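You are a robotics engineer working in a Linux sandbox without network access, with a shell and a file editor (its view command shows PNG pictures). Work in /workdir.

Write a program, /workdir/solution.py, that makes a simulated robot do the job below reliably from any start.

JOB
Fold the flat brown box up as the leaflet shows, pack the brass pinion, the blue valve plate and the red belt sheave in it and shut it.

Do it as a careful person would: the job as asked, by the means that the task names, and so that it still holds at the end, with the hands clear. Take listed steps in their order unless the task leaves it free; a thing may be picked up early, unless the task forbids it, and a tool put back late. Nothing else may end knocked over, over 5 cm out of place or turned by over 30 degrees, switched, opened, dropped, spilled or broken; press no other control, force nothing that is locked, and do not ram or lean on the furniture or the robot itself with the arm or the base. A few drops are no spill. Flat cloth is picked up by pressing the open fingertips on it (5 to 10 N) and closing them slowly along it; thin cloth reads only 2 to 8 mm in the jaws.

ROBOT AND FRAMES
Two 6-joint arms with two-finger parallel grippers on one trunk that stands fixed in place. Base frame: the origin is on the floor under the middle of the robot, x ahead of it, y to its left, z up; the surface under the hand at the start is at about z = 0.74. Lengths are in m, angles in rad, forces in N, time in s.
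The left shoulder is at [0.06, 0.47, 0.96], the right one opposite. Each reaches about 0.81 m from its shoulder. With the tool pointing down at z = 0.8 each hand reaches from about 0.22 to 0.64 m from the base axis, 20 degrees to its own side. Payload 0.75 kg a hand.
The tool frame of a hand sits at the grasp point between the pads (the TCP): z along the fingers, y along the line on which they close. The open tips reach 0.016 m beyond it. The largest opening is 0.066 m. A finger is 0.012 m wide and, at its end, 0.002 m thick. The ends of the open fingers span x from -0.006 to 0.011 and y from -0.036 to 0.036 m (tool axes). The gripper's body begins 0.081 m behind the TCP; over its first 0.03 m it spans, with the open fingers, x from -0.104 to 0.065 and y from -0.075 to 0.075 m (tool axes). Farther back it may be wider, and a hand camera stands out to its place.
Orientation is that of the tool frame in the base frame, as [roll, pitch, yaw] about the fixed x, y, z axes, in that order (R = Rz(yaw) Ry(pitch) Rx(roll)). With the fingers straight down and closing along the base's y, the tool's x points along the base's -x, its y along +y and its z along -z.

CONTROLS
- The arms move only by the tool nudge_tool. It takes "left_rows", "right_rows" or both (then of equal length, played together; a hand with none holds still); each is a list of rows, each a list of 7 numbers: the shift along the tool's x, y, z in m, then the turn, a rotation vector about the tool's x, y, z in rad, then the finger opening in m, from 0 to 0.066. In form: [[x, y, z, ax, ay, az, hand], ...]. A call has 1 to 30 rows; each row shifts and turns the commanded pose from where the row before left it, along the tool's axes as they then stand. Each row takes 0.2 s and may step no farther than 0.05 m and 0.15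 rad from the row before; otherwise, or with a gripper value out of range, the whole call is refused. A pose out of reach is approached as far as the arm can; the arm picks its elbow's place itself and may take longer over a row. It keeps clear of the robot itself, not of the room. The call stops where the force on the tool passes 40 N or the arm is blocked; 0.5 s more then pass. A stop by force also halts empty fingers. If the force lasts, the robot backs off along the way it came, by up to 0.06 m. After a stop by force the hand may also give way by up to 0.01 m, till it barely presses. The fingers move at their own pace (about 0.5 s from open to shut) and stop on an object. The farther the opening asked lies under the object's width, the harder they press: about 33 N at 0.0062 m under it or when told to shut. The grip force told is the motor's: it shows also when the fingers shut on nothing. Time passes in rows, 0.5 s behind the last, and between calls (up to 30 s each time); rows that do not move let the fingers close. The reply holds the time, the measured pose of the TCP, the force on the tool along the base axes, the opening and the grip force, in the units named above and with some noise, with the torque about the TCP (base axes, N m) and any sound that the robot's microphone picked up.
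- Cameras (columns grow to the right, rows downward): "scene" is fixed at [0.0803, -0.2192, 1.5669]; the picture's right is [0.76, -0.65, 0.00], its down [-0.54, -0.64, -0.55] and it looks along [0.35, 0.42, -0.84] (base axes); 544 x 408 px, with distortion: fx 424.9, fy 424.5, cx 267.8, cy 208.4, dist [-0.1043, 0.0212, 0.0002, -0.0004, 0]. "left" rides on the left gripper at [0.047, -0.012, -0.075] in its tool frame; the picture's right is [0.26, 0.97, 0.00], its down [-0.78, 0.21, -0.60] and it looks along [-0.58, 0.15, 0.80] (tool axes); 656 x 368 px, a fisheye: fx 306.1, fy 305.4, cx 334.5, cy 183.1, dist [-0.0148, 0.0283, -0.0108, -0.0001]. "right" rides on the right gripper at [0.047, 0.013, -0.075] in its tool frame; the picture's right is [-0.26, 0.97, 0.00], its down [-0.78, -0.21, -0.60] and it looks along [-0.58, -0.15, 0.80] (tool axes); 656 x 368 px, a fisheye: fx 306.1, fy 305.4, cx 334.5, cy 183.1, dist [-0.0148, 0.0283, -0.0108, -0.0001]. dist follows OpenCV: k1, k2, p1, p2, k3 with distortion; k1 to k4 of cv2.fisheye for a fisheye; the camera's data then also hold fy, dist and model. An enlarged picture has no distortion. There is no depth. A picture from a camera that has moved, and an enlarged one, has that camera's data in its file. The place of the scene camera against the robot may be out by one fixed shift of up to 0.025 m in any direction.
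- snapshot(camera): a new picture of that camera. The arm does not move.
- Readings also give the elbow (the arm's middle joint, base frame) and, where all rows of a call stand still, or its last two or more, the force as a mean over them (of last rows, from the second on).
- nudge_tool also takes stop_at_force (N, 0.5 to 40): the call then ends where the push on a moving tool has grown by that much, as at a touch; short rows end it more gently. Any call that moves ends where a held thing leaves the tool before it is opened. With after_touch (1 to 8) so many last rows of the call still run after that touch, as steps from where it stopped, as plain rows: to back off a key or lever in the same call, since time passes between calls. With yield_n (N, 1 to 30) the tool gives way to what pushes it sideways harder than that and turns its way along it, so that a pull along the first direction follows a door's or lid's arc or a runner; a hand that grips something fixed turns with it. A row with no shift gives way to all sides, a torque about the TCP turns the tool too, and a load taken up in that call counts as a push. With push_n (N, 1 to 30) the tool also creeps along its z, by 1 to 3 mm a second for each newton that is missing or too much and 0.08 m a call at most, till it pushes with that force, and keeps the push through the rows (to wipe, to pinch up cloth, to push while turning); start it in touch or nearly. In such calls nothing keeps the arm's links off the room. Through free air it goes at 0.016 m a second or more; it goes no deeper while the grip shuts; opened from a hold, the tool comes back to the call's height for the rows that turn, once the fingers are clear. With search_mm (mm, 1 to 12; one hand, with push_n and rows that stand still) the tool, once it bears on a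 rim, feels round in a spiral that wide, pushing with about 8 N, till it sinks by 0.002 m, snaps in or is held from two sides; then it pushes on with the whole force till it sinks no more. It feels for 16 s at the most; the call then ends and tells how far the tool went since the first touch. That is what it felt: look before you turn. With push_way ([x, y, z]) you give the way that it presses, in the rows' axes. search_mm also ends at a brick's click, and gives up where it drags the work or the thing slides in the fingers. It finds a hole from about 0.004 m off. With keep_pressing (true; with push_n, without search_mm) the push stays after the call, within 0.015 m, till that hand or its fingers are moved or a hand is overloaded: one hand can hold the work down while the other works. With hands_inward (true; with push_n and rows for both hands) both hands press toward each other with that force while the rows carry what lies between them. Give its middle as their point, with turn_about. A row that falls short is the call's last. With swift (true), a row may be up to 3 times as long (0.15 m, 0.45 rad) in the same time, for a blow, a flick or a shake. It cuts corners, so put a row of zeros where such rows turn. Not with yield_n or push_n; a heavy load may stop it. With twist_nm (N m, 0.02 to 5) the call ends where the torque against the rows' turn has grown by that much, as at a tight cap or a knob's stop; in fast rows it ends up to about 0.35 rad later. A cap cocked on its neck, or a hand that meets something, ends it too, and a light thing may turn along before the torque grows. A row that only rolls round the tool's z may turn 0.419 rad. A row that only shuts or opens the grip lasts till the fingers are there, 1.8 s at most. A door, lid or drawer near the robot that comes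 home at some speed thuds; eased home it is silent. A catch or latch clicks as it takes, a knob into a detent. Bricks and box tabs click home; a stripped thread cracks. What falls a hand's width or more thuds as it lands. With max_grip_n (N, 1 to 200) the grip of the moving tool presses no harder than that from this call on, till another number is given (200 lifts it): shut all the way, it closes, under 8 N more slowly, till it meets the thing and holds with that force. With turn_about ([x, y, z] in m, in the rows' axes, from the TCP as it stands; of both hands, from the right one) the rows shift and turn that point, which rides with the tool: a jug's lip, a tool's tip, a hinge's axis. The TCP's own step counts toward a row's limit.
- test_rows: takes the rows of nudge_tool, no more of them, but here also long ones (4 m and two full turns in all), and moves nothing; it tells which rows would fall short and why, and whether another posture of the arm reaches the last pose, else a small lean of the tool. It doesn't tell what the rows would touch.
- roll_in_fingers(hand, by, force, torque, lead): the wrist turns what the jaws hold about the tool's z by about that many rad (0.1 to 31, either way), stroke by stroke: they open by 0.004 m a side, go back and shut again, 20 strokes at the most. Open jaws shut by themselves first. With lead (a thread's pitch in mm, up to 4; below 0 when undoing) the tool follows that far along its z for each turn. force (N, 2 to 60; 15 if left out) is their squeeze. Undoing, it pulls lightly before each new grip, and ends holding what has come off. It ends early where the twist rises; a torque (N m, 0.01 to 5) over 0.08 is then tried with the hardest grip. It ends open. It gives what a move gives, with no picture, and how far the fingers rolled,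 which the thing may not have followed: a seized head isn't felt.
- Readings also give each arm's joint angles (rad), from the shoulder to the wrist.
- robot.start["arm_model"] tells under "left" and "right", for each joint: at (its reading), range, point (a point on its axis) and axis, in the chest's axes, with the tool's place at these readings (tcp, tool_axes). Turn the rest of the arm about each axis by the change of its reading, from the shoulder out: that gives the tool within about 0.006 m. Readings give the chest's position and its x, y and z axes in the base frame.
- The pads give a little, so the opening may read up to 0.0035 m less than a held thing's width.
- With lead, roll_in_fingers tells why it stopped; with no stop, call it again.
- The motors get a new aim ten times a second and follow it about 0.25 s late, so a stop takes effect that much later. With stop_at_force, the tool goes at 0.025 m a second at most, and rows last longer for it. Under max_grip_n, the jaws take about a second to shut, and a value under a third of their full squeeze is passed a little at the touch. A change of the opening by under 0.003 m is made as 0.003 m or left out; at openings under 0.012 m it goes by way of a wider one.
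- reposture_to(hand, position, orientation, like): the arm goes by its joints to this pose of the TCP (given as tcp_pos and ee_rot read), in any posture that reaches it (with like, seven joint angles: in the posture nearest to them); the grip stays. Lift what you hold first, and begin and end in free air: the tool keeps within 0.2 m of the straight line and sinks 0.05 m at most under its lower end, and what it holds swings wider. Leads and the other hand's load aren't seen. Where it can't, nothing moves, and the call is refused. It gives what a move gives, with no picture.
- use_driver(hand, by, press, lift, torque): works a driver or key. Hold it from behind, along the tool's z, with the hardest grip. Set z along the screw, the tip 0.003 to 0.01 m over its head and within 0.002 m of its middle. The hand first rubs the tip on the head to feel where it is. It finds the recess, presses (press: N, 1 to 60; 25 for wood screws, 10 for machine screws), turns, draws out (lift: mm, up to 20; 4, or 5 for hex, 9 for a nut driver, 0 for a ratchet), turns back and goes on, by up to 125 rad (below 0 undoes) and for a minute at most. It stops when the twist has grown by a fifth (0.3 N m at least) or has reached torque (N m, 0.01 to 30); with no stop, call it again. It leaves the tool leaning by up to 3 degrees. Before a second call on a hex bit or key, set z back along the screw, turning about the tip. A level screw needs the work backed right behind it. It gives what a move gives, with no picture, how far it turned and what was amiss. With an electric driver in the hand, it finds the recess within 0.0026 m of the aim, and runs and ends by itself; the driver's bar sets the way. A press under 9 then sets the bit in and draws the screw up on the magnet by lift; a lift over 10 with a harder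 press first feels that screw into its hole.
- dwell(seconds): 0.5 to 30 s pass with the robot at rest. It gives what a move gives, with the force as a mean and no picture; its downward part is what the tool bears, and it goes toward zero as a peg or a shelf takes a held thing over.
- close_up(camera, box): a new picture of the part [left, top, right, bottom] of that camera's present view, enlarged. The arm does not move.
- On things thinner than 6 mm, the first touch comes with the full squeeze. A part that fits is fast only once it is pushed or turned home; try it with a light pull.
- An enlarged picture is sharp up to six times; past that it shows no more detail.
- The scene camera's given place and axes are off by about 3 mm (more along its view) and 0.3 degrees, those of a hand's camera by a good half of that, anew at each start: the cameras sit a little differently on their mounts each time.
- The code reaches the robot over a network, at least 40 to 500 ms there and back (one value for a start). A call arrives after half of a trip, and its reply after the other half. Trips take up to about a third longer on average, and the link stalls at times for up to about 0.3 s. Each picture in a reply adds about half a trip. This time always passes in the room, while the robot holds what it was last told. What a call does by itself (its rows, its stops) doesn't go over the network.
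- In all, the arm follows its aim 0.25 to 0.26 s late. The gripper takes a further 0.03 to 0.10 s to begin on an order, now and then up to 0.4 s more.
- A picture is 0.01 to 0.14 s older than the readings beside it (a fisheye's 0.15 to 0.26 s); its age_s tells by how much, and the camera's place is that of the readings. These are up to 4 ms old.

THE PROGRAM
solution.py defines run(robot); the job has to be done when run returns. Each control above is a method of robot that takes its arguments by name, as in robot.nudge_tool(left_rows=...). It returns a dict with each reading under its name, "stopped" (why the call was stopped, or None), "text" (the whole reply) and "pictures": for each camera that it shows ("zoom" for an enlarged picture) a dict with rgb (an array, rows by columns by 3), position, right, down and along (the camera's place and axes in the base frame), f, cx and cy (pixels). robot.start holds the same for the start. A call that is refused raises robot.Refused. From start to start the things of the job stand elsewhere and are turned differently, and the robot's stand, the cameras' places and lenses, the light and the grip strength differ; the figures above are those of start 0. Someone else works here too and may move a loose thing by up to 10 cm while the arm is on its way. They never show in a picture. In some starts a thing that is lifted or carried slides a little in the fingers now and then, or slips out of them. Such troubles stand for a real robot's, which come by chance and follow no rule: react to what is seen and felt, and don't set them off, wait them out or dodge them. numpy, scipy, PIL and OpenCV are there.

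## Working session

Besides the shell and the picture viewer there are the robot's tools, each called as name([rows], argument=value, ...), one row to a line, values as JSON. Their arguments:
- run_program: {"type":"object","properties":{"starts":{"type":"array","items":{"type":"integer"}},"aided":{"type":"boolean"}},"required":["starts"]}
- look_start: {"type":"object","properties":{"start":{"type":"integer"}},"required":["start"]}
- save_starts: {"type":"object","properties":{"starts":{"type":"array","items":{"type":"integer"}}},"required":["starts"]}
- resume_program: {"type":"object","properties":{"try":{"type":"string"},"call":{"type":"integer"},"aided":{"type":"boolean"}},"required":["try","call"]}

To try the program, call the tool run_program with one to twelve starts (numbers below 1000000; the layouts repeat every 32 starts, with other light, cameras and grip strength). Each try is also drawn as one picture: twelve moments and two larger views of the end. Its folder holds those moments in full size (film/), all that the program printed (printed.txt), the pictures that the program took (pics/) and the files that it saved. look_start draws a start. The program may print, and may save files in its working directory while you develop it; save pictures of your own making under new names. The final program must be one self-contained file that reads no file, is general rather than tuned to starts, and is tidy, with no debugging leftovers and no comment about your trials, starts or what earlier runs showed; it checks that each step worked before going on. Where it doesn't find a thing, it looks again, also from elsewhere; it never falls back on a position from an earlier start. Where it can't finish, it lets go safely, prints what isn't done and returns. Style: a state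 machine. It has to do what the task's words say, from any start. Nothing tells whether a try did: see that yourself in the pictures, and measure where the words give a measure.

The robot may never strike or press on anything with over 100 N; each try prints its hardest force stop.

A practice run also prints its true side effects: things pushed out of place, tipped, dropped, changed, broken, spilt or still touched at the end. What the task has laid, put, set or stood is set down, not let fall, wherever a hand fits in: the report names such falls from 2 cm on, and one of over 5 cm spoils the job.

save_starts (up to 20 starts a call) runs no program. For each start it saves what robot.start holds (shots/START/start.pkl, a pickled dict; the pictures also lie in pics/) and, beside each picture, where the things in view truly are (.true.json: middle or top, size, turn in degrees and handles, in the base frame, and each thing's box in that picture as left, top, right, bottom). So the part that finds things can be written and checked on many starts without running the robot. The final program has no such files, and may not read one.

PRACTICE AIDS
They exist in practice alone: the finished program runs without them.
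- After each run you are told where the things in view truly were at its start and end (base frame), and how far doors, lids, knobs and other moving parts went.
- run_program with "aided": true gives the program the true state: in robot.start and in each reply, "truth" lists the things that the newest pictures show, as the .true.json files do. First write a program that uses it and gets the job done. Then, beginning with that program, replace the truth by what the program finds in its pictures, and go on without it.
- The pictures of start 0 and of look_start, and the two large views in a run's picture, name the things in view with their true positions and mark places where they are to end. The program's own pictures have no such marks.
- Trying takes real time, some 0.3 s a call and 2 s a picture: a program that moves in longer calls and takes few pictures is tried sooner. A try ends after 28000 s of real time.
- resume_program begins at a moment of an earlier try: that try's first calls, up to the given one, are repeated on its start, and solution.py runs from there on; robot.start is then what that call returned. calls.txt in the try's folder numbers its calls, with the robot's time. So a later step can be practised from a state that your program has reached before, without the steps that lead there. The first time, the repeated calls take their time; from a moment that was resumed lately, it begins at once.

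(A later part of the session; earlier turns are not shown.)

```bash
cd /workdir; cat dev/10_math.py dev/20_box.py dev/30_arm.py
```

```text
"""Folds the flat mailer box, packs three parts in it and shuts it."""
import re
from collections import Counter, namedtuple
from contextlib import suppress
from enum import Enum
from functools import partial

import cv2
import numpy as np
from scipy.ndimage import map_coordinates
from scipy.spatial.transform import Rotation

TABLE = 0.74
UP = np.array([0.0, 0.0, 1.0])


class Trouble(Exception):
    """A step did not work out."""


def unit(v):
    v = np.asarray(v, float)
    return v / np.linalg.norm(v, axis=-1, keepdims=True)


def rotation(vector):
    return Rotation.from_rotvec(vector).as_matrix()


def rotvec(matrix):
    return Rotation.from_matrix(matrix).as_rotvec()


def rz(a):
    c, s = np.cos(a), np.sin(a)
    return np.array([[c, -s, 0], [s, c, 0], [0, 0, 1.0]])


def ry(a):
    c, s = np.cos(a), np.sin(a)
    return np.array([[c, 0, s], [0, 1.0, 0], [-s, 0, c]])


def sin(degrees):
    return np.sin(np.radians(degrees))


def cos(degrees):
    return np.cos(np.radians(degrees))


def wrap(a):
    return (a + np.pi) % (2 * np.pi) - np.pi


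def tool_axes(along, closing):
    """Tool orientation with the fingers along one direction, closing as nearly as may be along the other."""
    z = unit(along)
    y = unit(closing - z * np.dot(closing, z))
    return np.stack([np.cross(y, z), y, z], 1)


# The blank: outlines in mm in the frame of its base (u across, v toward the lid, w up)

HALF = 0.0015
MIDDLE = 63
SIDE = [(91.5, -75), (136.5, -75), (136.5, 75), (91.5, 75)]
FRONT_EAR = [(94, -73.5), (94, -133), (125, -133), (135, -113), (135, -73.5)]
BACK_EAR = [(94, 73.5), (135, 73.5), (135, 105), (125, 125.5), (94, 125.5)]
WING = [(86, 127.5), (92, 129), (98, 132), (107, 140.5), (116, 152.5), (124.5, 168), (124.5, 244), (86, 258)]


def mirrored(outline):
    return [(-u, v) for u, v in outline[::-1]]


def symmetric(half):
    return half + mirrored(half)


# name: parent, a point on the crease, the axis about which it folds up, outline
PANELS = {
    "base": (None, (0, 0), (0, 0), symmetric([(91.5, -76.5), (91.5, 76.5)])),
    "far side": ("base", (91.5, 0), (0, -1), SIDE),
    "near side": ("base", (-91.5, 0), (0, 1), mirrored(SIDE)),
    "far front ear": ("far side", (0, -73.5), (-1, 0), FRONT_EAR),
    "near front ear": ("near side", (0, -73.5), (-1, 0), mirrored(FRONT_EAR)),
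    "far back ear": ("far side", (0, 73.5), (1, 0), BACK_EAR),
    "near back ear": ("near side", (0, 73.5), (1, 0), mirrored(BACK_EAR)),
    "front wall": ("base", (0, -76.5), (-1, 0), symmetric([(93, -123), (93, -83), (91.5, -76.5)])),
    "wall top": ("front wall", (0, -121.5), (-1, 0), symmetric([(88.5, -128.2), (88.5, -121.5)])),
    "inner wall": ("wall top", (0, -128.2), (-1, 0),
                   symmetric([(33, -172.5), (34, -176), (66, -176), (67, -172.5), (85.5, -172.5), (88.5, -128.2)])),
    "back wall": ("base", (0, 76.5), (1, 0), symmetric([(91.5, 76.5), (91.5, 123)])),
    "lid": ("back wall", (0, 121.5), (1, 0), symmetric([(88, 121.5), (88, 266.5)])),
    "far wing": ("lid", (86, 0), (0, -1), WING),
    "near wing": ("lid", (-86, 0), (0, 1), mirrored(WING)),
    "flap": ("lid", (0, 265), (1, 0), symmetric([(83, 265), (71, 302)])),
}
NAMES = list(PANELS)
CREASES = NAMES[1:]


def carried_by(name):
    """The creases between a panel and the base."""
    return [] if name == "base" else [name] + carried_by(PANELS[name][0])


def margin(u, v):
    """How far a point of the blank keeps from its cuts and creases, in mm."""
    return max(cv2.pointPolygonTest(np.float32(panel[3]), (u, v), True) for panel in PANELS.values())


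def outline_samples(spacing=3.0):
    rows = []
    for index, name in enumerate(NAMES):
        corners = np.array(PANELS[name][3], float)
        for a, b in zip(corners, np.roll(corners, -1, 0)):
            length = np.linalg.norm(b - a)
            t = (b - a) / length
            rows += [(index, *(a + t * s), t[1], -t[0]) for s in np.arange(2, length - 1.9, spacing)]
    rows = np.array(rows)
    flat = np.zeros(len(rows))
    return rows[:, 0].astype(int), np.c_[rows[:, 1:3] / 1000, flat], np.c_[rows[:, 3:], flat]


def panel_raster(name):
    """The panel drawn at two pixels a mm, with the middle of the base at row 400 and column 300."""
    image = np.zeros((1040, 600), np.uint8)
    cv2.fillPoly(image, [np.int32((np.array(PANELS[name][3]) * 2 + (300, 400)) * 16)], 1, shift=4)
    return image.astype(bool)


EDGE_PANEL, EDGE_POINT, EDGE_NORMAL = outline_samples()
RASTERS = [panel_raster(name) for name in NAMES]
CARRIES = np.array([[crease in carried_by(name) for crease in CREASES] for name in NAMES])


class Box:
    """Where the box is and how far each crease is folded (degrees)."""

    def __init__(self, x=0.0, y=0.0, yaw=0.0):
        self.origin = np.array([x, y, TABLE + HALF])
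        self.axes = rz(yaw)
        self.angle = dict.fromkeys(CREASES, 0.0)

    @property
    def yaw(self):
        return np.arctan2(self.axes[1, 0], self.axes[0, 0])

    @property
    def footprint(self):
        corners = [self.on(name, *corner)[:2] for name in NAMES for corner in PANELS[name][3]]
        return cv2.convexHull(np.float32(corners))[:, 0]

    def copy(self, angles=()):
        other = Box()
        other.origin, other.axes, other.angle = self.origin.copy(), self.axes.copy(), {**self.angle, **dict(angles)}
        return other

    def frame(self, name):
        """Rotation and shift that take a panel from the flat blank to its place."""
        if name == "base":
            return self.axes, self.origin
        parent, pivot, axis, _ = PANELS[name]
        axes, shift = self.frame(parent)
        pivot = np.array([*pivot, 0]) / 1000
        turned = axes @ rotation(np.array([*axis, 0]) * np.radians(self.angle[name]))
        return turned, shift + (axes - turned) @ pivot

    def at(self, u, v, w):
        """The place at u and v from the middle of the base and w over its underside, in mm."""
        return self.origin + self.axes @ (np.array([u, v, w]) / 1000 - HALF * UP)

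    def local(self, point):
        return (self.axes.T @ (point - self.origin) + HALF * UP) * 1000

    def way(self, u, v, w):
        return self.axes @ np.array([u, v, w], float)

    def on(self, name, u, v, w=0.0):
        """The place of a point of the blank, w mm off the panel's middle toward its inner face."""
        axes, shift = self.frame(name)
        return shift + axes @ np.array([u, v, w]) / 1000

    def cast(self, eye, rays):
        """For each ray from the eye: the nearest panel that it hits (or -1) and how far along the ray."""
        hit, depth = np.full(len(rays), -1), np.full(len(rays), np.inf)
        for index, name in enumerate(NAMES):
            axes, shift = self.frame(name)
            start, way = axes.T @ (eye - shift), rays @ axes
            for height in (-HALF, 0, HALF):
                far = (height - start[2]) / (way[:, 2] + 1e-12)
                cell = np.rint(np.clip((start[:2] + way[:, :2] * far[:, None]) * 2000 + (300, 400), 0, (599, 1039)))
                met = RASTERS[index][cell[:, 1].astype(int), cell[:, 0].astype(int)] & (far > 0) & (far < depth)
                hit[met], depth[met] = index, far[met]
        return hit, depth


# The arms. A pose is that of the point where the shut fingertips meet.

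UPPER_ARM, BEND, FOREARM, HAND = 0.30586, 0.1961, 0.300, 0.1997
TIP = np.array([0.0025, 0.0, 0.016])
OPEN = 0.066
LOWEST = np.array([-3.0, -1.75, 0.40, -3.0, -1.78, -3.0])
HIGHEST = np.array([3.0, 1.20, 3.00, 3.0, 2.14, 3.0])
STIFFNESS = np.array([73.0, 280.0, 215.0, 58.0, 85.0, 25.0])
FRICTION = np.array([4.7, 12.5, 8.0, 2.0, 1.5, 5.0]) / 1000
SAG = np.array([0.0, -8.0, 3.0, 0.0, -2.5, 0.0]) / 1000

Step = namedtuple("Step", "q opening force")


class OutOfReach(Trouble):
    pass


class Arm:
    """One arm: its kinematics, what is known of its errors, and the steps that it is to take next."""

    def __init__(self, name, reply):
        self.name = name
        self.side = 1 if name == "left" else -1
        self.shoulder = np.array([0.06, 0.47 * self.side, reply["chest position"][2]])
        self.home = np.array([0.38, 0.06 + 0.28 * self.side, TABLE + 0.2])
        self.signs = np.array([-1, 1, 1, -1, 1, -1.0]) if name == "left" else np.ones(6)
        self.offset, self.shift, self.bias = np.zeros(6), np.zeros(3), SAG.copy()
        self.read(reply)
        self.anchor(self.opening)
        self.adrift = False

    def chain(self, q):
        """Fingertip pose and Jacobian of a faultless arm."""
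        waist = rz(q[0])
        elbow = self.shoulder + waist @ ry(q[1] + BEND)[:, 2] * UPPER_ARM
        forearm = waist @ ry(q[1] + q[2])
        wrist = elbow + forearm[:, 2] * FOREARM
        rolled = forearm @ rz(q[3])
        axes = rolled @ ry(q[4]) @ rz(q[5])
        tip = wrist + axes @ (TIP + HAND * UP)
        turns = np.array([UP, waist[:, 1], waist[:, 1], forearm[:, 2], rolled[:, 1], axes[:, 2]])
        points = np.array([self.shoulder, self.shoulder, elbow, wrist, wrist, wrist])
        return tip, axes, np.vstack([np.cross(turns, tip - points).T, turns.T])

    def place(self, q):
        """The true pose at these joint readings."""
        tip, axes, _ = self.chain(q + self.offset)
        return tip + self.shift, axes

    def solve(self, tip, axes, near):
        """The joint readings, nearest to those given, at which the true pose is this one."""
        d = tip - self.shift - axes @ (TIP + HAND * UP) - self.shoulder
        c = (d @ d - UPPER_ARM ** 2 - FOREARM ** 2) / (2 * UPPER_ARM * FOREARM)
        if abs(c) > 1:
            raise OutOfReach(f"the {self.name} arm does not reach {np.round(tip, 3)}")
        bend = np.arccos(c)
        q1 = np.arctan2(d[1], d[0])
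        q2 = np.arctan2(np.hypot(d[0], d[1]), d[2]) - np.arctan2(FOREARM * np.sin(bend), UPPER_ARM + FOREARM * c) - BEND
        m = (rz(q1) @ ry(q2 + bend + BEND)).T @ axes
        q4, q5, q6 = np.arctan2(m[1, 2], m[0, 2]), np.arccos(np.clip(m[2, 2], -1, 1)), np.arctan2(m[2, 1], -m[2, 0])
        both = wrap(np.array([[q1, q2, bend + BEND, q4, q5, q6],
                              [q1, q2, bend + BEND, q4 + np.pi, -q5, q6 + np.pi]]) - self.offset)
        q = min(both, key=lambda q: np.abs(q - near).sum())
        if (q < LOWEST).any() or (q > HIGHEST).any():
            raise OutOfReach(f"the {self.name} arm meets a joint limit at {np.round(tip, 3)}")
        return q

    def read(self, reply):
        """Blends the readings of the joints and of the tool into one set of joint angles."""
        joints = reply[self.name + "_joint angles"]
        q = np.array(joints[:2] + joints[3:]) * self.signs
        tip, axes, jacobian = self.chain(q)
        told = Rotation.from_euler("xyz", reply[self.name + "_ee_rot"]).as_matrix()
        miss = np.r_[reply[self.name + "_tcp_pos"] + axes @ TIP - tip, rotvec(told @ axes.T)]
        weight = 1 / np.array([0.0003] * 3 + [0.002] * 3)
        system = np.vstack([jacobian * weight[:, None], np.eye(6) / 0.0007])
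        self.q = q + np.linalg.lstsq(system, np.r_[miss * weight, np.zeros(6)], rcond=None)[0]
        self.opening = reply[self.name + "_gripper_width"]
        self.force = np.array(reply[self.name + "_contact_force"])

    def anchor(self, opening):
        """Takes the pose that the arm reads for the robot's own aim, until a rest in free air tells better."""
        self.aim, self.way, self.steps, self.adrift = self.q.copy(), np.zeros(6), [], True
        self.done = Step(self.q.copy(), min(opening, OPEN), np.zeros(3))

    @property
    def last(self):
        return self.steps[-1] if self.steps else self.done

    @property
    def pose(self):
        return self.place(self.q)

    @property
    def target(self):
        return self.place(self.last.q)

    @property
    def miss(self):
        return self.pose[0] - self.place(self.done.q)[0]

    def line(self, tip=None, axes=None, opening=None, force=None, pace=0.02, rows=1):
        """Queues a straight move, pace m a row. The force is what the tool is to press with at its end."""
        first = self.last
        start, was = self.target
        tip, axes = start if tip is None else np.asarray(tip), was if axes is None else axes
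        opening = first.opening if opening is None else opening
        force = first.force if force is None else np.asarray(force, float)
        turn = rotvec(was.T @ axes)
        rows = max(rows, int(np.ceil(max(np.linalg.norm(tip - start), 0.25 * np.linalg.norm(turn)) / pace)))
        for share in np.arange(1, rows + 1) / rows:
            q = self.solve(start + (tip - start) * share, was @ rotation(turn * share), self.last.q)
            self.steps.append(Step(q, opening, first.force + (force - first.force) * share))

    def swing(self, tip, axes, opening=None):
        """Queues a move by the joints that eases to its end."""
        first = self.last
        q = self.solve(tip, axes, first.q * [1, 1, 1, 0.3, 0, 0.3] + [0, 0, 0, 0, 1, 0])
        probes = [self.chain(first.q + (q - first.q) * share) for share in np.linspace(0, 1, 9)]
        rows = 2 + int(8 * max(max(np.linalg.norm(b[0] - a[0]) / 0.042, np.linalg.norm(rotvec(a[1].T @ b[1])) / 0.13)
                               for a, b in zip(probes, probes[1:])))
        shares = np.cumsum(np.minimum(np.arange(rows, 0, -1) ** 2, 6))
        self.steps += [Step(first.q + (q - first.q) * share, first.opening if opening is None else opening, np.zeros(3))
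                       for share in shares / shares[-1]]

    def wait(self, rows=1, opening=None):
        self.steps += [self.last if opening is None else self.last._replace(opening=opening)] * rows

    def command(self, step):
        """The joint aims that bring the arm to a step against its friction, its sag and the load."""
        was, now = (s.q + self.chain(s.q)[2][:3].T @ s.force / STIFFNESS for s in (self.done, step))
        if step.force[2] < -15 and np.allclose(step.q, self.done.q, atol=1e-4):
            was = step.q
        self.way, self.done = np.clip(self.way + (now - was) / 0.001, -1, 1), step
        return now + self.bias + FRICTION * self.way

    def learn(self):
        """Takes note of how far from its aim a free arm has come to rest."""
        if self.done.force.any() or self.target[0][2] < TABLE + 0.015:
            return
        if self.adrift:
            self.aim, self.adrift = self.aim + self.q - self.done.q, False
        elif np.linalg.norm(self.miss) < 0.012:
            self.bias = self.bias + 0.5 * (self.done.q - self.q)

    def row(self, aim, opening):
        (tip, axes, _), (new_tip, new_axes, _) = self.chain(self.aim), self.chain(aim)
        self.aim = aim
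        shift = axes.T @ (new_tip - new_axes @ TIP - tip) + TIP
        return [*map(float, shift), *map(float, rotvec(axes.T @ new_axes)), float(np.clip(opening, 0, OPEN))]

    def parts(self, aim):
        """Into how many rows the way to this aim has to be cut."""
        (tip, axes, _), (new_tip, new_axes, _) = self.chain(self.aim), self.chain(aim)
        return 1 + int(max(np.linalg.norm(new_tip - tip) / 0.045, np.linalg.norm(rotvec(axes.T @ new_axes)) / 0.14))


class Arms:
    """Plays the queued steps of both arms together."""

    def __init__(self, robot):
        self.robot, self.reply, self.clicks = robot, robot.start, 0
        self.left, self.right = self.both = Arm("left", robot.start), Arm("right", robot.start)

    def take(self, reply):
        self.reply = reply
        for arm in self.both:
            arm.read(reply)

    def level(self):
        """Lets the arm with fewer steps wait for the other."""
        longest = max(len(arm.steps) for arm in self.both)
        for arm in self.both:
            arm.wait(longest - len(arm.steps))

    def rows(self, plan):
        """One call's rows from the start of the plan, and for each row the entry of the plan that it leads to."""
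        rows, entries = {arm.name + "_rows": [] for arm in self.both}, []
        for index, entry in enumerate(plan):
            parts = max(arm.parts(aim) for arm, (aim, _) in zip(self.both, entry))
            if len(entries) + parts > 30:
                break
            for left in range(parts, 0, -1):
                for arm, (aim, opening) in zip(self.both, entry):
                    rows[arm.name + "_rows"].append(arm.row(arm.aim + (aim - arm.aim) / left, opening))
            entries += [index] * parts
        return rows, entries

    def play(self, carrying=False):
        """Card that slips from between the fingers stops a call too; the move then goes on."""
        travelling = [arm for arm in self.both if np.abs(arm.last.q - arm.done.q).max() > 0.05 and not carrying]
        idle = [arm for arm in self.both if not arm.steps]
        self.level()
        plan = [[(arm.aim if arm in idle else arm.command(step), step.opening) for arm, step in zip(self.both, steps)]
                for steps in zip(self.left.steps, self.right.steps)]
        for arm in self.both:
            arm.steps = []
        slips = 0
        while plan:
            rows, entries = self.rows(plan)
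            self.take(self.robot.nudge_tool(**rows))
            barred = re.search(r".*(out of reach|would meet).*", self.reply["text"])
            stop = self.reply["stopped"] or (barred[0] if barred else "")
            self.clicks += str(self.reply.get("heard")).count("click")
            if not stop:
                plan = plan[entries[-1] + 1:]
                continue
            row = re.search(r"row (\d+)", stop)
            plan = plan[entries[min(int(row[1]), len(entries)) - 1 if row else -1]:]
            if carrying or slips > 10 or "held thing" not in stop:
                for arm, (_, opening) in zip(self.both, plan[0]):
                    arm.anchor(opening)
                raise Trouble(f"a move was cut short: {stop}")
            self.halted(self.both, stop)  #dev
            slips += 1
            for arm in self.both:
                arm.aim = arm.q.copy()
        for arm in travelling:
            arm.learn()
```

```bash
cd /workdir; cat dev/40_sight.py dev/45_parts.py
```

```text
# Sight: the box's outline in the pictures tells its place, its creases and the errors of the arms

BOX, FOLDS = slice(0, 6), slice(6, 20)
JOINTS = {"left": slice(20, 26), "right": slice(35, 41)}
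SHIFT = {"left": slice(26, 29), "right": slice(41, 44)}
MOUNT = {"left": slice(29, 35), "right": slice(44, 50), "scene": slice(50, 56)}
BLUR = slice(56, 62)
AREA = np.array([[0.15, -0.55], [0.85, 0.75]])


def balanced(picture):
    """The picture without its colour cast, as told by the robot's own dark grey parts."""
    rgb = cv2.GaussianBlur(np.asarray(picture, np.float32), (0, 0), 0.7)
    bright, clipped = rgb.mean(2), rgb[..., 0] > 245
    grey = rgb[(bright > 12) & (bright < np.clip(np.percentile(bright, 30), 30, 70))]
    grey = grey[np.ptp(grey, axis=1) < 0.45 * grey.mean(1)]
    if len(grey) > 500:
        rgb /= np.median(grey / grey.mean(1, keepdims=True), 0) ** 0.85
    red, green, blue = rgb.transpose(2, 0, 1)
    red[clipped] = np.maximum(red, green + 0.67 * (green - blue))[clipped]
    return rgb


def rimmed(patches, rim):
    """Those patches whose border has a good share of the rim's colour."""
    count, labels = cv2.connectedComponents(np.uint8(patches))
    borders = np.int32(cv2.dilate(np.float32(labels), np.ones((5, 5))))[~patches]
    return patches & (np.bincount(borders, rim[~patches], count) > 0.25 * np.bincount(borders, minlength=count))[labels]


class View:
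    """A picture with the place of its camera."""

    def __init__(self, picture, camera, arm=None):
        self.picture, self.camera, self.arm = picture, camera, arm
        self.q = arm.q.copy() if arm else None
        self.told = (np.array(picture["position"]), Rotation.from_matrix(
            np.stack([picture["right"], picture["down"], picture["along"]], 1)).as_matrix())
        self.eye, self.axes = self.told
        self.rgb = balanced(picture["rgb"])
        red, green, blue = self.rgb.transpose(2, 0, 1)
        self.bright, self.warmth = self.rgb.mean(2), np.log((red + 5) / (blue + 5))
        self.yellowness = (green - blue) / np.maximum(red - blue, 1)
        self.card = (self.warmth > 0.22) & (self.warmth < 0.8) & (np.abs(self.yellowness - 0.6) < 0.25) & (self.bright > 35)
        self.table = (self.warmth < -0.04) & (self.warmth > -0.45) & (self.bright > 45)
        yellow = (self.warmth > 0.2) & (self.yellowness > np.interp(self.warmth, (0.5, 0.7), (0.72, 0.52)))
        self.paint = {"red": (self.warmth > 0.45) & (np.abs(self.yellowness) < 0.3),
                      "blue": (self.warmth < -0.55) & (self.bright > 15),
                      "brass": yellow | rimmed(np.asarray(picture["rgb"])[..., 0] > 238, yellow)}

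    def correct(self, mount):
        """Puts the camera where the errors of its arm and of its mount say that it is."""
        self.eye, self.axes = self.told
        if self.arm:
            (read_tip, read_axes, _), (tip, axes) = self.arm.chain(self.q), self.arm.place(self.q)
            turn = axes @ read_axes.T
            self.eye, self.axes = tip + turn @ (self.eye - read_tip), turn @ self.axes
        self.eye, self.axes = self.eye + self.axes @ mount[:3], self.axes @ rotation(mount[3:])

    def project(self, points):
        x, y, z = np.moveaxis((points - self.eye) @ self.axes, -1, 0)
        model, k = self.picture.get("model"), self.picture.get("dist")
        if model == "fisheye":
            r = np.hypot(x, y) + 1e-12
            t = np.arctan2(r, z)
            scale = t * np.polyval([*k[::-1], 1], np.minimum(t, 1.4) ** 2) / r
            a, b = x * scale, y * scale
        else:
            a, b = x / np.maximum(z, 1e-3), y / np.maximum(z, 1e-3)
            if model == "radial":
                r2 = np.minimum(a * a + b * b, 1.5)
                scale = np.polyval([k[4], k[1], k[0], 1], r2)
                a, b = (a * scale + 2 * k[2] * a * b + k[3] * (r2 + 2 * a * a),
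                        b * scale + k[2] * (r2 + 2 * b * b) + 2 * k[3] * a * b)
        f = self.picture["f"]
        return np.stack([f * a + self.picture["cx"], self.picture.get("fy", f) * b + self.picture["cy"]], -1)

    def plan(self, image, height, cell, area=AREA):
        """The picture as seen from straight above on a level plane: rows along x, columns along y."""
        x, y = np.meshgrid(*(np.arange(a, b, cell) for a, b in zip(*area)), indexing="ij")
        points = np.stack([x, y, np.full(x.shape, height)], -1)
        return self.sample(image, self.project(points), 0) * (unit(points - self.eye) @ self.axes[:, 2] > 0.4)

    def table_limits(self):
        """The least x and the least y up to which the picture shows the table's top."""
        cell = 0.004
        top = cv2.morphologyEx(np.uint8(self.plan(self.table, TABLE, cell) > 0.5), cv2.MORPH_OPEN, np.ones((5, 5)))
        _, labels, stats, _ = cv2.connectedComponentsWithStats(top)
        reaches = AREA[0, 0] + cell * (stats[:, cv2.CC_STAT_TOP] + stats[:, cv2.CC_STAT_HEIGHT])
        top = top * (reaches > 0.45)[labels]
        return AREA[0] + cell * np.array([np.argmax(np.r_[top.sum(axis) * cell > 0.06, True]) for axis in (1, 0)])

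    @staticmethod
    def sample(image, pixels, outside=np.nan):
        return map_coordinates(image.astype(np.float32), [pixels[..., 1], pixels[..., 0]], order=1, cval=outside)


def twist(about, axes):
    """What shifts along these axes and turns round them through a point do, as shifts and turns about the origin."""
    return np.block([[axes, np.cross(about, axes.T).T], [np.zeros((3, 3)), axes]])


class Tracker:
    """A Kalman filter over the box and the errors of arms and cameras, fed with the box's edges."""

    def __init__(self, arms):
        self.arms, self.box = arms, Box()
        self.mount = {camera: np.zeros(6) for camera in MOUNT}
        spread = np.zeros(BLUR.stop)
        for hand in JOINTS:
            spread[JOINTS[hand]] = [0.012, 0.012, 0.015, 0.05, 0.05, 0.05]
            spread[SHIFT[hand]] = 0.002
            spread[MOUNT[hand]] = [0.0015] * 3 + [0.003] * 3
        spread[MOUNT["scene"]] = [0.012] * 3 + [0.005] * 3
        self.covariance = np.diag(spread ** 2)

    def forget(self, indices, spread):
        self.covariance[indices, :] = self.covariance[:, indices] = 0
        self.covariance[indices, indices] = np.square(spread)

    def loosen(self, mm=2.0, degrees=1.0):
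        """The box may have slid; it lies flat on the table."""
        self.box.origin[2], self.box.axes = TABLE + HALF, rz(self.box.yaw)
        self.covariance[[0, 1, 5], [0, 1, 5]] += np.array([mm / 1000, mm / 1000, np.radians(degrees)]) ** 2
        self.forget([2, 3, 4], [0.0001, 0.001, 0.001])

    def expect(self, angles, spread):
        """Sets creases to these angles, give or take so many degrees."""
        self.box.angle.update(angles)
        self.forget([FOLDS.start + CREASES.index(crease) for crease in angles], np.radians(spread))

    def doubt(self, crease):
        index = FOLDS.start + CREASES.index(crease)
        return np.degrees(np.sqrt(self.covariance[index, index]))

    def apply(self, change):
        self.box.origin = self.box.origin + change[:3]
        self.box.axes = rotation(change[3:6]) @ self.box.axes
        for crease, turn in zip(CREASES, change[FOLDS]):
            self.box.angle[crease] += np.degrees(turn)
        for arm in self.arms.both:
            arm.offset = arm.offset + change[JOINTS[arm.name]]
            arm.shift = arm.shift + change[SHIFT[arm.name]]
        for camera in MOUNT:
            self.mount[camera] = self.mount[camera] + change[MOUNT[camera]]

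    def influence(self, view, points, panels, gradient):
        """How each unknown changes a pixel measure that has this gradient at these points of the box."""
        wrench = np.c_[gradient, np.cross(points, gradient)]
        rows = np.zeros((len(points), BLUR.stop))
        rows[:, BOX] = wrench @ twist(self.box.origin, np.eye(3))
        for index, crease in enumerate(CREASES):
            _, pivot, axis, _ = PANELS[crease]
            axis = self.box.frame(crease)[0] @ [*axis, 0]
            rows[:, FOLDS.start + index] = wrench @ np.r_[np.cross(self.box.on(crease, *pivot), axis), axis]
        rows[:, FOLDS] *= CARRIES[panels]
        rows[:, MOUNT[view.camera]] = rows[:, BLUR] = -wrench @ twist(view.eye, view.axes)
        if view.arm:
            tip, _, jacobian = view.arm.chain(view.q + view.arm.offset)
            rows[:, JOINTS[view.camera]] = -wrench @ twist(tip, np.eye(3)) @ jacobian
            rows[:, SHIFT[view.camera]] = -gradient
        return rows

    def outline(self, view):
        """The points where the box should stand against the background, and the picture's normal there."""
        frames = [self.box.frame(name) for name in NAMES]
        axes, shifts = np.array([f[0] for f in frames])[EDGE_PANEL], np.array([f[1] for f in frames])[EDGE_PANEL]
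        points = np.einsum("nij,nj->ni", axes, EDGE_POINT) + shifts
        outward, face = np.einsum("nij,nj->ni", axes, EDGE_NORMAL), axes[:, :, 2]
        rays = points - view.eye
        corner = np.sign((rays * face).sum(1) * (rays * outward).sum(1))[:, None]
        points = points - corner * HALF * face
        rays = points - view.eye
        across = unit(np.cross(rays, np.cross(face, outward)))
        across *= np.sign((across * (outward - corner * face)).sum(1))[:, None]
        step = 3 * np.linalg.norm(rays, axis=1)[:, None] / view.picture["f"]
        free = (self.box.cast(view.eye, rays + across * step)[0] < 0) & (rays @ view.axes[:, 2] > 0.01)
        points, across, tangent = points[free], across[free], np.cross(face, outward)[free]
        pixels = view.project(points)
        slopes = np.stack([(view.project(points + nudge) - pixels) * 1e5 for nudge in np.eye(3) / 1e5], 2)
        normal = unit(np.einsum("nij,nj->ni", slopes, tangent)[:, ::-1] * (1, -1) + 1e-9)
        gradient = np.einsum("ni,nij->nj", normal, slopes)
        sign = np.sign((gradient * across).sum(1))[:, None]
        return points, EDGE_PANEL[free], pixels, normal * sign, gradient * sign

    @staticmethod
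    def edges(view, pixels, normal, reach):
        """How far along each normal the card gives way to the background, and where it does so at all."""
        steps = np.arange(-np.ceil(reach.max()) - 4, np.ceil(reach.max()) + 4.1, 0.5)
        line = pixels[:, None] + steps[None, :, None] * normal[:, None]
        contrast, card, warmth, bright = (view.sample(image, line) for image in (
            view.rgb[..., 0] - view.rgb[..., 2], view.card, view.warmth, view.bright))
        fall = np.nan_to_num(contrast[:, 5:-7] - contrast[:, 7:-5])
        near = np.abs(steps[6:-6]) / reach[:, None]
        lit = bright[:, 12:] / (bright[:, :-12] + 1)
        behind = (warmth[:, 12:] < -0.04) & (lit > 0.3) | (warmth[:, 12:] < 0.12) & (lit > 0.55)
        fits = (card[:, :-12] > 0.5) & behind & (near <= 1)
        score = np.where(fits, fall * (1 - 0.5 * near), 0)
        each, best = np.arange(len(pixels)), np.clip(score.argmax(1), 1, score.shape[1] - 2)
        a, b, c = fall[each, best - 1], fall[each, best], fall[each, best + 1]
        return steps[6:-6][best] + 0.25 * np.clip((a - c) / (a - 2 * b + c - 1e-6), -1, 1), score[each, best] > 4

    def known(self, degrees):
        """The panels whose creases are known that well."""
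        return [name for name in NAMES if all(self.doubt(crease) < degrees for crease in carried_by(name))]

    def stencil(self, box, eye, cell):
        """The box's shadow on the table round its middle, as cast from the eye, with a rim of the other sign."""
        known, middle = self.known(10), 90
        sure, whole = np.zeros((2, 2 * middle + 1, 2 * middle + 1), np.uint8)
        for name in NAMES:
            axes, shift = box.frame(name)
            rays = np.array(PANELS[name][3]) / 1000 @ axes[:, :2].T + shift - eye
            stretch = 1 / np.maximum(rays[:, 2:] / (box.origin[2] - eye[2]), 0.1)
            corners = (eye + rays * stretch - box.origin)[:, 1::-1] / cell + middle
            for image in (sure, whole) if name in known and stretch.max() < 1.3 else (whole,):
                cv2.fillPoly(image, [np.int32(corners * 16)], 1, shift=4)
        return sure.astype(np.float32) - (cv2.dilate(sure, np.ones((9, 9))) > whole)

    def search(self, views, turn, reach, shape=()):
        """The place near the present one where the box covers most card, and how many square m of it."""
        cell, best, box = 0.004, (-np.inf, None), self.box.copy(shape)
        plans = [view.plan(view.card.astype(np.float32) - view.table, TABLE + 2 * HALF, cell) for view in views]
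        places = AREA[0] + cell * np.moveaxis(np.indices(plans[0].shape), 0, -1)
        too_far = np.linalg.norm(places - self.box.origin[:2], axis=-1) > reach
        for yaw in self.box.yaw + np.radians(np.arange(-turn, turn, 3)):
            box.axes = rz(yaw)
            score = sum(cv2.filter2D(plan, -1, self.stencil(box, view.eye, cell), borderType=cv2.BORDER_CONSTANT)
                        for view, plan in zip(views, plans)) * cell ** 2 - too_far
            if score.max() > best[0]:
                best = score.max(), Box(*places.reshape(-1, 2)[score.argmax()], yaw)
        return best[1], best[0]

    def relocate(self, views, guesses):
        """Searches for the box in its present shape and in a sample of the guesses at it."""
        shapes = [{}] + guesses[::max(1, len(guesses) // 9)]
        seen, area = max((self.search(views, 45, 0.16, shape) for shape in shapes), key=lambda match: match[1])
        if area < 0.012:
            raise Trouble("the box is out of sight")
        self.box.origin, self.box.axes = seen.origin, seen.axes
        self.loosen(12, 4)

    @staticmethod
    def cover(view, box, names):
        """Where in the picture these panels are."""
        image = np.zeros(view.card.shape, np.uint8)
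        for name in names:
            axes, shift = box.frame(name)
            pixels = view.project(EDGE_POINT[EDGE_PANEL == NAMES.index(name)] @ axes.T + shift)
            cv2.fillPoly(image, [np.int32(np.clip(pixels, -2000, 2000) * 16)], 1, shift=4)
        return image > 0

    def scan(self, views, guesses):
        """For each guess at some creases: by how many square mm the panels on them cover more card than table."""
        moved = [name for name in NAMES if guesses[0].keys() & carried_by(name)]
        scores = np.zeros(len(guesses))
        for view in views:
            free = ~self.cover(view, self.box, [name for name in NAMES if name not in moved])
            pixel = 1000 * np.linalg.norm(self.box.on(moved[0], *PANELS[moved[0]][3][0]) - view.eye) / view.picture["f"]
            evidence = (view.card.astype(np.float32) - view.table) * free * pixel ** 2
            scores += [evidence[self.cover(view, self.box.copy(guess), moved)].sum() for guess in guesses]
        return scores

    def misfit(self, views):
        """The share of table among what shows where the box should be."""
        covers = [self.cover(view, self.box, self.known(5)) for view in views]
        table, card = np.sum([(view.table[on].sum(), view.card[on].sum()) for view, on in zip(views, covers)], 0)
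        return table / (table + card + 1)

    def leap(self, view, seen):
        """The likeliest change of the unknowns that puts the box where a search saw it."""
        spots = [(u, v, 3) for u in (-90, 90) for v in (-120, 0, 120, 240)]
        points, goals = (np.array([box.at(*spot) for spot in spots]) for box in (self.box, seen))
        rows, misses = [], []
        for point, goal in zip(points, goals):
            ray = unit(goal - view.eye)
            across = np.eye(3) - np.outer(ray, ray)
            rows.append(self.influence(view, np.array([point] * 3), [0] * 3, across))
            misses.append(across @ (goal - point))
        rows, misses = np.vstack(rows), np.concatenate(misses)
        gain = self.covariance @ rows.T
        return gain @ np.linalg.solve(rows @ gain + 0.008 ** 2 * np.eye(len(rows)), misses)

    def update(self, view, wide=False):
        """Fits the model to a picture. Returns how many points of its outline lie on an edge there."""
        view.correct(self.mount[view.camera])
        seen, area = self.search([view], 18, 0.1) if wide else (None, 0)
        self.forget(list(range(BLUR.start, BLUR.stop)), [0.0003] * 3 + [0.0015] * 3)
        prior = self.covariance + 1e-14 * np.eye(BLUR.stop)
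        information, change = np.linalg.inv(prior), self.leap(view, seen) if area > 0.023 else np.zeros(BLUR.stop)
        self.apply(change)
        for limit in (30, 30, 20, 12, 8, 5, 3, 2.5):
            view.correct(self.mount[view.camera] + change[BLUR])
            points, panels, pixels, normal, gradient = self.outline(view)
            rows = self.influence(view, points, panels, gradient)
            reach = np.clip(3 * np.sqrt(((rows @ prior) * rows).sum(1)), 2.5, limit)
            miss, found = self.edges(view, pixels, normal, reach) if len(points) else (reach, reach < 0)
            if found.sum() < 12:
                self.apply(-change)
                return 0
            rows, miss, step = rows[found], miss[found], np.zeros(BLUR.stop)
            for floor in (max(0.5, limit / 4), max(0.5, limit / 8), 0.5, 0.5, 0.5):
                left = miss - rows @ step
                scale = max(floor, 1.5 * np.median(np.abs(left)))
                weight = 0.25 / (scale ** 2 + left ** 2)
                total = information + rows.T @ (rows * weight[:, None])
                step = np.linalg.solve(total, rows.T @ (weight * miss) - information @ change)
            self.apply(step)
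            change = change + step
        self.covariance = np.linalg.inv(total)
        view.correct(self.mount[view.camera] + change[BLUR])
        return int((np.abs(miss - rows @ step) < 1.0).sum())


# The parts: outlines in m, the width that the fingers take and the place in the box in mm

THICK = 0.018
CIRCLE = np.array([(cos(a), sin(a)) for a in range(0, 360, 15)])


class Part:
    def __init__(self, name, paint, outline, spot):
        self.name, self.paint, self.outline, self.spot = name, paint, np.array(outline), spot
        self.width, self.radius = np.ptp(self.outline[:, 1]), np.linalg.norm(self.outline, axis=1).max()
        self.round = len(outline) > 4
        self.place, self.yaw = None, 0.0

    @property
    def footprint(self):
        return self.place[:2] + self.outline @ rz(self.yaw)[:2, :2].T

    def silhouette(self, eye, middle, yaw, cell, size):
        """The part as the eye sees it, drawn round its middle on the level of its top."""
        top = self.outline @ rz(yaw)[:2, :2].T
        foot = top + (eye[:2] - middle[:2] - top) * THICK / (eye[2] - middle[2] + THICK)
        image = np.zeros((2 * size + 1, 2 * size + 1), np.uint8)
        corners = np.int32((np.vstack([top, foot])[:, ::-1] / cell + size) * 16)
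        return cv2.fillConvexPoly(image, cv2.convexHull(corners), 1, shift=4)

    def fit(self, view, evidence, middle):
        """The share of the part that shows near a guess, and the place of its top's middle and its yaw there."""
        cell, size, reach = 0.001, 65, 30
        corner = middle[:2] - (size + reach) * cell
        plan = view.plan(evidence, middle[2], cell, (corner, corner + (2 * (size + reach) + 0.5) * cell))
        inside, around = np.maximum(plan, -0.7).astype(np.float32), np.maximum(plan, 0).astype(np.float32)
        best = (-np.inf,)
        for yaw in np.radians([0] if self.round else np.arange(0, 180, 3)):
            shape = self.silhouette(view.eye, middle, yaw, cell, size)
            rim = cv2.dilate(shape, np.ones((17, 17))) - shape
            score = (cv2.matchTemplate(inside, shape.astype(np.float32), cv2.TM_CCORR)
                     - cv2.matchTemplate(around, rim.astype(np.float32), cv2.TM_CCORR)) / shape.sum()
            if score.max() > best[0]:
                peak = np.argwhere(score > score.max() - 0.01).mean(0)
                best = score.max(), middle + np.r_[(peak - reach) * cell, 0], yaw
        return best

    def find(self, view, box):
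        """The best match of the part in a picture: its share, its place and its yaw."""
        paint, on_box = view.paint[self.paint], Tracker.cover(view, box, NAMES)
        evidence = np.where(paint, 1.0, -1.0 * (view.table | view.card))
        if self.paint == "brass":
            evidence[view.card & ~paint & (cv2.dilate(np.uint8(on_box), np.ones((7, 7))) == 0)] = 0.6
        cell = 0.004
        plan = view.plan(np.maximum(evidence, 0), TABLE + THICK, cell).astype(np.float32)
        blobs = cv2.blur(plan, (11, 11)) - 1.5 * cv2.blur(plan, (31, 31))
        peaks = np.argwhere((blobs == cv2.dilate(blobs, np.ones((13, 13)))) & (blobs > 0.1))
        peaks = sorted(peaks, key=lambda peak: -blobs[tuple(peak)])[:3]
        guesses = [np.r_[AREA[0] + cell * peak, TABLE + THICK] for peak in peaks]
        for guess in guesses:
            guess[2] += 2 * HALF * (box.cast(guess, -UP[None])[0][0] >= 0)
        return max((self.fit(view, evidence, guess) for guess in guesses), key=lambda fit: fit[0], default=(0, None, 0))


def parts():
    return [Part("brass pinion", "brass", 0.0235 * CIRCLE, (-32, -28)),
            Part("blue valve plate", "blue", np.array([(33, 20), (-33, 20), (-33, -20), (33, -20)]) / 1000, (35, 0)),
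            Part("red belt sheave", "red", 0.025 * CIRCLE, (-32, 30))]
```

```bash
cd /workdir; sed -n 1,330p dev/50_job.py
```

```text
# The job

DOWN = np.diag([-1.0, 1.0, -1.0])
SAFE = TABLE + 0.08
KEPT = 0.645  # the share of a further bend that a crease keeps
SIDES = {1: "far", -1: "near"}
FRONT = ("front wall", "wall top", "inner wall")
FRONT_SHAPES = [dict(zip(FRONT, angles)) for angles in (
    (0, 0, 0), (1, 16, 1), (20, 20, 5), (45, 20, 5), (48, 45, 15), (50, 50, 42), (90, 88, 91))]
EAR_LEANS = {("far", "back"): (-5, -24, 180), ("near", "back"): (2, -20, 180),
             ("far", "front"): (3, 32, 0), ("near", "front"): (0, 22, 0)}


def sweep(crease, low, high):
    """Guesses at one crease."""
    return [{crease: angle} for angle in np.arange(low, high + 1, 3.0)]


def finger_corners(axes, outward, opening, depth):
    """The corners of the finger on the outward side, from its tip up to that height over the tool's point."""
    side, corners = np.sign(axes[:, 1] @ outward), []
    for a in (1, -1):
        for thickness, flare in ((0.0, 0.087), (0.0015, 0.42)):
            end, edge = axes @ [0.0055 * a, side * (opening / 2 + thickness), 0], axes @ [0.36 * a, side * flare, -1]
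            corners += [end, end + edge * (depth - end[2]) / edge[2]]
    return np.array(corners)


class Hands:
    """Looking, travelling and the ways of handling card that all steps share."""

    def __init__(self, robot):
        self.robot, self.arms = robot, Arms(robot)
        self.left, self.right = self.arms.both
        self.tracker = Tracker(self.arms)
        self.scene = View(robot.start["pictures"]["scene"], "scene")
        self.parts = parts()
        self.brink = np.array([0.34, -0.28])  # the table's near and right edge, as far as they have been seen

    @property
    def box(self):
        return self.tracker.box

    def view(self, arm=None):
        camera = arm.name if arm else "scene"
        view = View(self.robot.snapshot(camera=camera)["pictures"][camera], camera, arm)
        view.correct(self.tracker.mount[camera])
        if not arm:
            self.brink = np.minimum(self.brink, view.table_limits())
        return view

    def overview(self, middle, size):
        """An enlarged picture of the scene camera round a point."""
        whole = self.scene
        whole.correct(self.tracker.mount["scene"])
        limits = np.array(whole.rgb.shape[1::-1]) - 1
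        half = size * whole.picture["f"] / np.linalg.norm(middle - whole.eye) * np.array([4 / 3, 1])
        half = np.minimum(half, limits / 2)
        centre = np.clip(whole.project(middle), half, limits - half)
        frame = [int(x) for x in (*(centre - half), *(centre + half))]
        view = View(self.robot.close_up(camera="scene", box=frame)["pictures"]["zoom"], "scene")
        view.correct(self.tracker.mount["scene"])
        return view

    def look(self, mm=3.0, degrees=2.0, folds=(), calibrating=False):
        """Finds the box anew with all cameras. Folds holds lists of guesses at the creases that may have moved."""
        self.arms.play()
        tracker, angles = self.tracker, self.box.angle
        views = [self.overview(self.box.at(0, 50, 20), 0.22 + mm / 300), self.view(self.left), self.view(self.right)]
        for guesses in folds:
            tracker.expect({crease: angles[crease] for crease in guesses[0]}, 6)
        self.misfit = tracker.misfit(views)  #dev
        lost = not calibrating and (mm > 15 or tracker.misfit(views) > 0.12)
        if lost:
            tracker.relocate(views, folds[0] if folds else [])
        for _ in range(2):
            before = self.box.origin.copy()
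            tracker.loosen(mm, degrees)
            for guesses in folds:
                apart = [3 * sum(abs(guess[crease] - angles[crease]) for crease in guess) for guess in guesses]
                tracker.expect(guesses[np.argmax(tracker.scan(views, guesses) - apart)], 6)
            self.fits = [tracker.update(view, calibrating) for view in views]
            if not folds or (not lost and np.linalg.norm(self.box.origin - before) < 0.004):
                break
        return views

    def tool(self, toward_u, toward_v, closing):
        """Tool axes that lean by so many degrees from straight down; closing is a heading on the box."""
        along = self.box.way(np.tan(np.radians(toward_u)), np.tan(np.radians(toward_v)), -1)
        return tool_axes(along, self.box.way(cos(closing), sin(closing), 0))

    @staticmethod
    def upright(arm, point, roll):
        """Tool axes that lean away from the shoulder no more than it takes to reach the point."""
        heading = np.arctan2(*(point - arm.shoulder)[1::-1])
        for lean in np.arange(0, 50, 0.5):
            axes = rz(heading) @ ry(-np.radians(lean)) @ DOWN @ rz(np.radians(roll))
            if np.linalg.norm(point - (HAND + TIP[2]) * axes[:, 2] - arm.shoulder) < 0.555:
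                break
        return axes

    @staticmethod
    def rise(arm, height=SAFE):
        if arm.last.force.any():
            arm.line(force=np.zeros(3), rows=2)
        tip = arm.target[0]
        if tip[2] < height:
            arm.line([tip[0], tip[1], height], pace=0.025)

    def hover(self, arm, tip, axes, opening, height=SAFE):
        """Travels to a place over this one."""
        self.rise(arm, height)
        arm.swing(np.array([tip[0], tip[1], max(height, tip[2])]), axes, opening)

    @staticmethod
    def land(arm, tip, force):
        """Comes down until the lowest corner of the fingertips bears on the point's level."""
        tip = tip + UP * 0.0055 * abs(arm.target[1][2, 0])
        if arm.target[0][2] > tip[2] + 0.02:
            arm.line(tip + 0.02 * UP, pace=0.025)
        arm.line(tip, pace=0.007)
        arm.line(force=-force * UP, rows=2 + int(force / 10))

    def pin(self, arm, u, v, axes, force=25.0, w=3):
        """Holds the card down with the shut fingertips."""
        self.hover(arm, self.box.at(u, v, w), axes, 0.0)
        self.arms.level()
        self.land(arm, self.box.at(u, v, w - 1), force)

    def drag(self, goal, arms, posture=None):
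        """Slides the box under the hands that pin it. A hand that reads a high force eases off for the way."""
        self.arms.play()
        self.note('drag', *[f'{a.name[0]} {a.last.force[2]:.0f} F{np.round(a.force)} z{a.miss[2]*1000:.0f}' for a in arms])  #dev
        box, forces = self.box, [arm.last.force * UP for arm in arms]
        spots = [box.local(arm.target[0]) for arm in arms]
        rows = 2 + int(max(np.linalg.norm(goal.at(*spot) - box.at(*spot)) for spot in spots) / 0.012)
        for arm, spot in zip(arms, spots):
            press = abs(arm.last.force[2]) - np.clip(arm.force[2] - 25, 0, 7)
            arm.line(force=press * (0.35 * unit(goal.at(*spot) - box.at(*spot) + 1e-9) - UP))
        turn = wrap(goal.yaw - box.yaw)
        for share in np.arange(1, rows + 1) / rows:
            between = Box(*(box.origin + (goal.origin - box.origin) * share)[:2], box.yaw + turn * share)
            for arm, spot in zip(arms, spots):
                tip = between.at(*spot)
                arm.line(tip, posture(arm, tip, turn * (share - 0.5)) if posture else None, pace=0.03)
        for arm, force in zip(arms, forces):
            arm.wait(1)
            arm.line(force=force)
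        self.arms.play()
        box.axes = goal.axes
        box.origin = box.origin + np.mean([arm.pose[0] - box.at(*spot) for arm, spot in zip(arms, spots)], 0) * (1, 1, 0)

    def site(self, x, y, yaw):
        """A place for the box, moved ahead where the table's edge asks for it."""
        return Box(max(x, self.brink[0] + 0.07), y, yaw)

    def shift(self, arm, x, y):
        """Slides the box there under the one hand that pins it."""
        goal = self.site(x, y, self.box.yaw)
        if np.linalg.norm(self.box.origin - goal.origin) > 0.012:
            self.drag(goal, [arm])

    def check_hold(self, arm, folds=()):
        """Looks whether the fingertips have kept their place on the card."""
        self.arms.play()
        spot = self.box.local(arm.pose[0])
        views = self.look(8, 3, folds)
        if np.linalg.norm((self.box.local(arm.pose[0]) - spot)[:2]) > 20:
            raise Trouble("the fingertips have slid on the card")
        return views

    def stroke(self, goal, left, right):
        """Pins the box at two points and takes it to the goal. If only one hand reaches, it slides the box unturned."""
        points = {arm: point for arm, point in zip(self.arms.both, (left, right))
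                  if np.linalg.norm(point - arm.shoulder) < 0.72}

        def posture(arm, tip, turned):
            closing = rz(turned) @ (arm.shoulder - points[arm]) * (1, 1, 0) * arm.side
            return tool_axes(self.upright(arm, tip, 0)[:, 2], closing)

        if not points:
            raise OutOfReach("the box is out of reach")
        if len(points) == 1:
            goal = Box(*goal.origin[:2], self.box.yaw)
        for arm, point in points.items():
            self.hover(arm, point, posture(arm, point, -wrap(goal.yaw - self.box.yaw) / 2), 0.0)
        self.arms.level()
        for arm, point in points.items():
            self.land(arm, point, 18)
        before = self.box.origin.copy()
        self.look()
        if np.linalg.norm(self.box.origin - before) < 0.02:
            self.drag(goal, list(points), posture)
        for arm in points:
            self.rise(arm)
        self.look(20, 5)

    def turn_round(self):
        """Turns a blank whose lid does not lie to the left about its middle, well short of the leaflet."""
        hub = np.array([max(0.34, self.brink[0] + 0.1), 0.1, TABLE])

        def spot(side, turn):
            way = side * rz(-turn / 2 - 0.2 * side)[:, 1]
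            points = [self.box.at(0, MIDDLE, 2) + radius * way for radius in np.arange(0.17, 0.07, -0.005)]
            return max(points, key=lambda point: min(margin(*self.box.local(point)[:2]), 8))

        for strokes in range(9):
            if abs(self.box.yaw) < (0.4 if strokes else 0.8):
                return
            centred = np.linalg.norm(self.box.at(0, MIDDLE, 0) - hub) < 0.04
            turn = np.clip(-self.box.yaw, -0.8, 0.8) * centred
            yaw = self.box.yaw + turn
            self.stroke(Box(*(hub - MIDDLE / 1000 * rz(yaw)[:, 1])[:2], yaw), spot(1, turn), spot(-1, turn))
        raise Trouble("the blank does not turn")

    def line_up(self, x, y):
        """Slides and turns the box under both hands until it lies there, square to the robot."""
        goal = self.site(x, y, -0.02)

        def spot(*places):
            points = [self.box.at(u, v, 2) for v in places for u in (0, 50)]
            return max(points, key=lambda point: min(point[0], max(0.295, self.brink[0] + 0.025)))

        for _ in range(5):
            if np.linalg.norm(self.box.origin - goal.origin) < 0.02 and abs(self.box.yaw) < 0.06:
                return
            flat = self.box.angle["front wall"] + self.box.angle["wall top"] < 10
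            self.stroke(goal, spot(190, 100), spot(-150, -100, -30) if flat else spot(-30))
        raise Trouble("the box does not slide into place")

    def straighten(self):
        if abs(self.box.yaw) > 0.16:
            self.line_up(0.39, 0.06)

    def stand_by(self, *arms):
        """Takes hands off the work and to their own side."""
        for arm in arms:
            with suppress(OutOfReach):
                self.rise(arm, TABLE + 0.12)
            arm.swing(arm.home, rz(-arm.side * 1.5) @ DOWN, OPEN)


class Flap:
    """A panel whose neighbour lies flat, and the finger that works on it from outside."""

    def __init__(self, box, name, along, width, axes, opening):
        _, pivot, axis, _ = PANELS[name]
        self.name, self.width, self.axes, self.opening = name, width / 1000, axes, opening
        self.crease = box.at(*(np.array(pivot) + along * np.abs(axis)), 1.5)
        self.out = box.way(axis[1] * -1, axis[0], 0)
        self.finger = axes[:, 1] * np.sign(axes[:, 1] @ self.out) * opening / 2

    def spoke(self, degrees):
        return self.out * cos(degrees) + UP * sin(degrees)

    def tip(self, degrees, radius, under=HALF):
        """Where the tool is when its outer finger is at the panel's outer face."""
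        return self.crease + radius * self.spoke(degrees) - under * self.spoke(degrees + 90) - self.finger


class Card(Hands):
    """Raising and bending panels."""

    def raise_edge(self, arm, holder, flap, push, top):
        """Lifts a flat panel's edge by friction."""
        start = flap.tip(0, flap.width + 0.006)
        self.land(arm, start, 4)
        drop = arm.target[0] - start
        self.arms.level()
        holder.line(force=holder.last.force + 0.65 * push * flap.out, rows=4)
        arm.line(flap.tip(0, flap.width) + drop, force=-push * flap.out - 5 * UP, rows=4)
        arm.wait(1)
        self.probe('pushed')  #dev
        arm.line(force=-push * flap.out, rows=2)
        for degrees in np.linspace(0, top, 2 + int(np.radians(top) * flap.width / 0.0025))[1:]:
            lift = min(1, degrees / 16) * 0.25 / flap.width * flap.spoke(degrees + 90)
            press = push * np.interp(degrees, (26, 38), (1, 0.8)) * flap.spoke(0.85 * degrees)
            arm.line(flap.tip(degrees, flap.width) + drop, force=lift - press)
        arm.wait(1)
        self.probe('lifted')  #dev

    def let_down(self, arm, holder, flap):
        """Draws the finger back from a raised edge."""
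        self.arms.level()
        holder.line(force=holder.last.force * UP, rows=2)
        arm.line(force=np.zeros(3), rows=2)
        tip = arm.target[0]
        reach = (flap.tip(0, flap.width + 0.012) - tip) @ flap.out
        arm.line(tip + reach * flap.out + 0.008 * UP, pace=0.015)

    def bend(self, arm, flap, peak, moment):
        """Gets behind a raised panel, bends it that far and waits for the crease to set."""
        now, radius = self.box.angle[flap.name], flap.width - 0.011
        drop = UP * 0.0055 * abs(flap.axes[2, 0])
        under = UP * np.clip(flap.width * sin(now), 0.003, 0.009)
        outside = flap.tip(now, flap.width) + drop - under + (0.010 + 0.01 * (now > 45)) * flap.out
        arm.line(outside + under + 0.02 * UP, flap.axes, flap.opening, pace=0.025)
        arm.line(outside, pace=0.012)
        arm.line(flap.tip(now, flap.width) + drop - under, force=-6 * flap.out * (now < 30), rows=3)
        for degrees in np.arange(now + 6, 61, 6):
            push = 0.7 * moment / flap.width * flap.spoke(degrees + 90) - 5 * cos(1.5 * degrees) * flap.spoke(degrees)
            arm.line(flap.tip(degrees, flap.width) + drop - under, force=push)
        self.probe('60')  #dev
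        for degrees in np.linspace(max(now, 66), peak, int(peak / 6) - 9):
            push = np.interp(degrees, (66, 160), (0.6, 1)) * moment / radius * flap.spoke(degrees + 90)
            arm.line(flap.tip(degrees, radius) + drop * np.interp(degrees, (90, 130), (0, 1)), force=push)
        for _ in range(4):
            arm.wait(2)
            self.arms.play()
            short = -arm.miss @ flap.spoke(peak + 90)
            self.probe(f'short {short*1000:.1f}')  #dev
            if short < 0.001:
                arm.line(force=arm.last.force * (0.8 if short < 0 else 1))
                break
            arm.line(force=arm.last.force + min(3, 0.3 + 500 * short) * flap.spoke(peak + 90), rows=2)
        arm.wait(16)
        self.probe('peak')  #dev
        arm.line(force=np.zeros(3), rows=3)
        arm.line(arm.target[0] * (1, 1, 0) + (flap.crease[2] + flap.width + 0.012) * UP + 0.012 * flap.out, pace=0.008)
        self.rise(arm)

    def fold_up(self, name, width, lifting, bending, least, goal, moment):
        """The left hand folds a panel until it stays up. Lifting and bending tell where and how the hand does each."""
        arm, holder = self.left, self.right
        peak = (goal + 10) / KEPT

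        def flap(along, lean, opening):
            return Flap(self.box, name, along, width, self.tool(*lean), opening)
```

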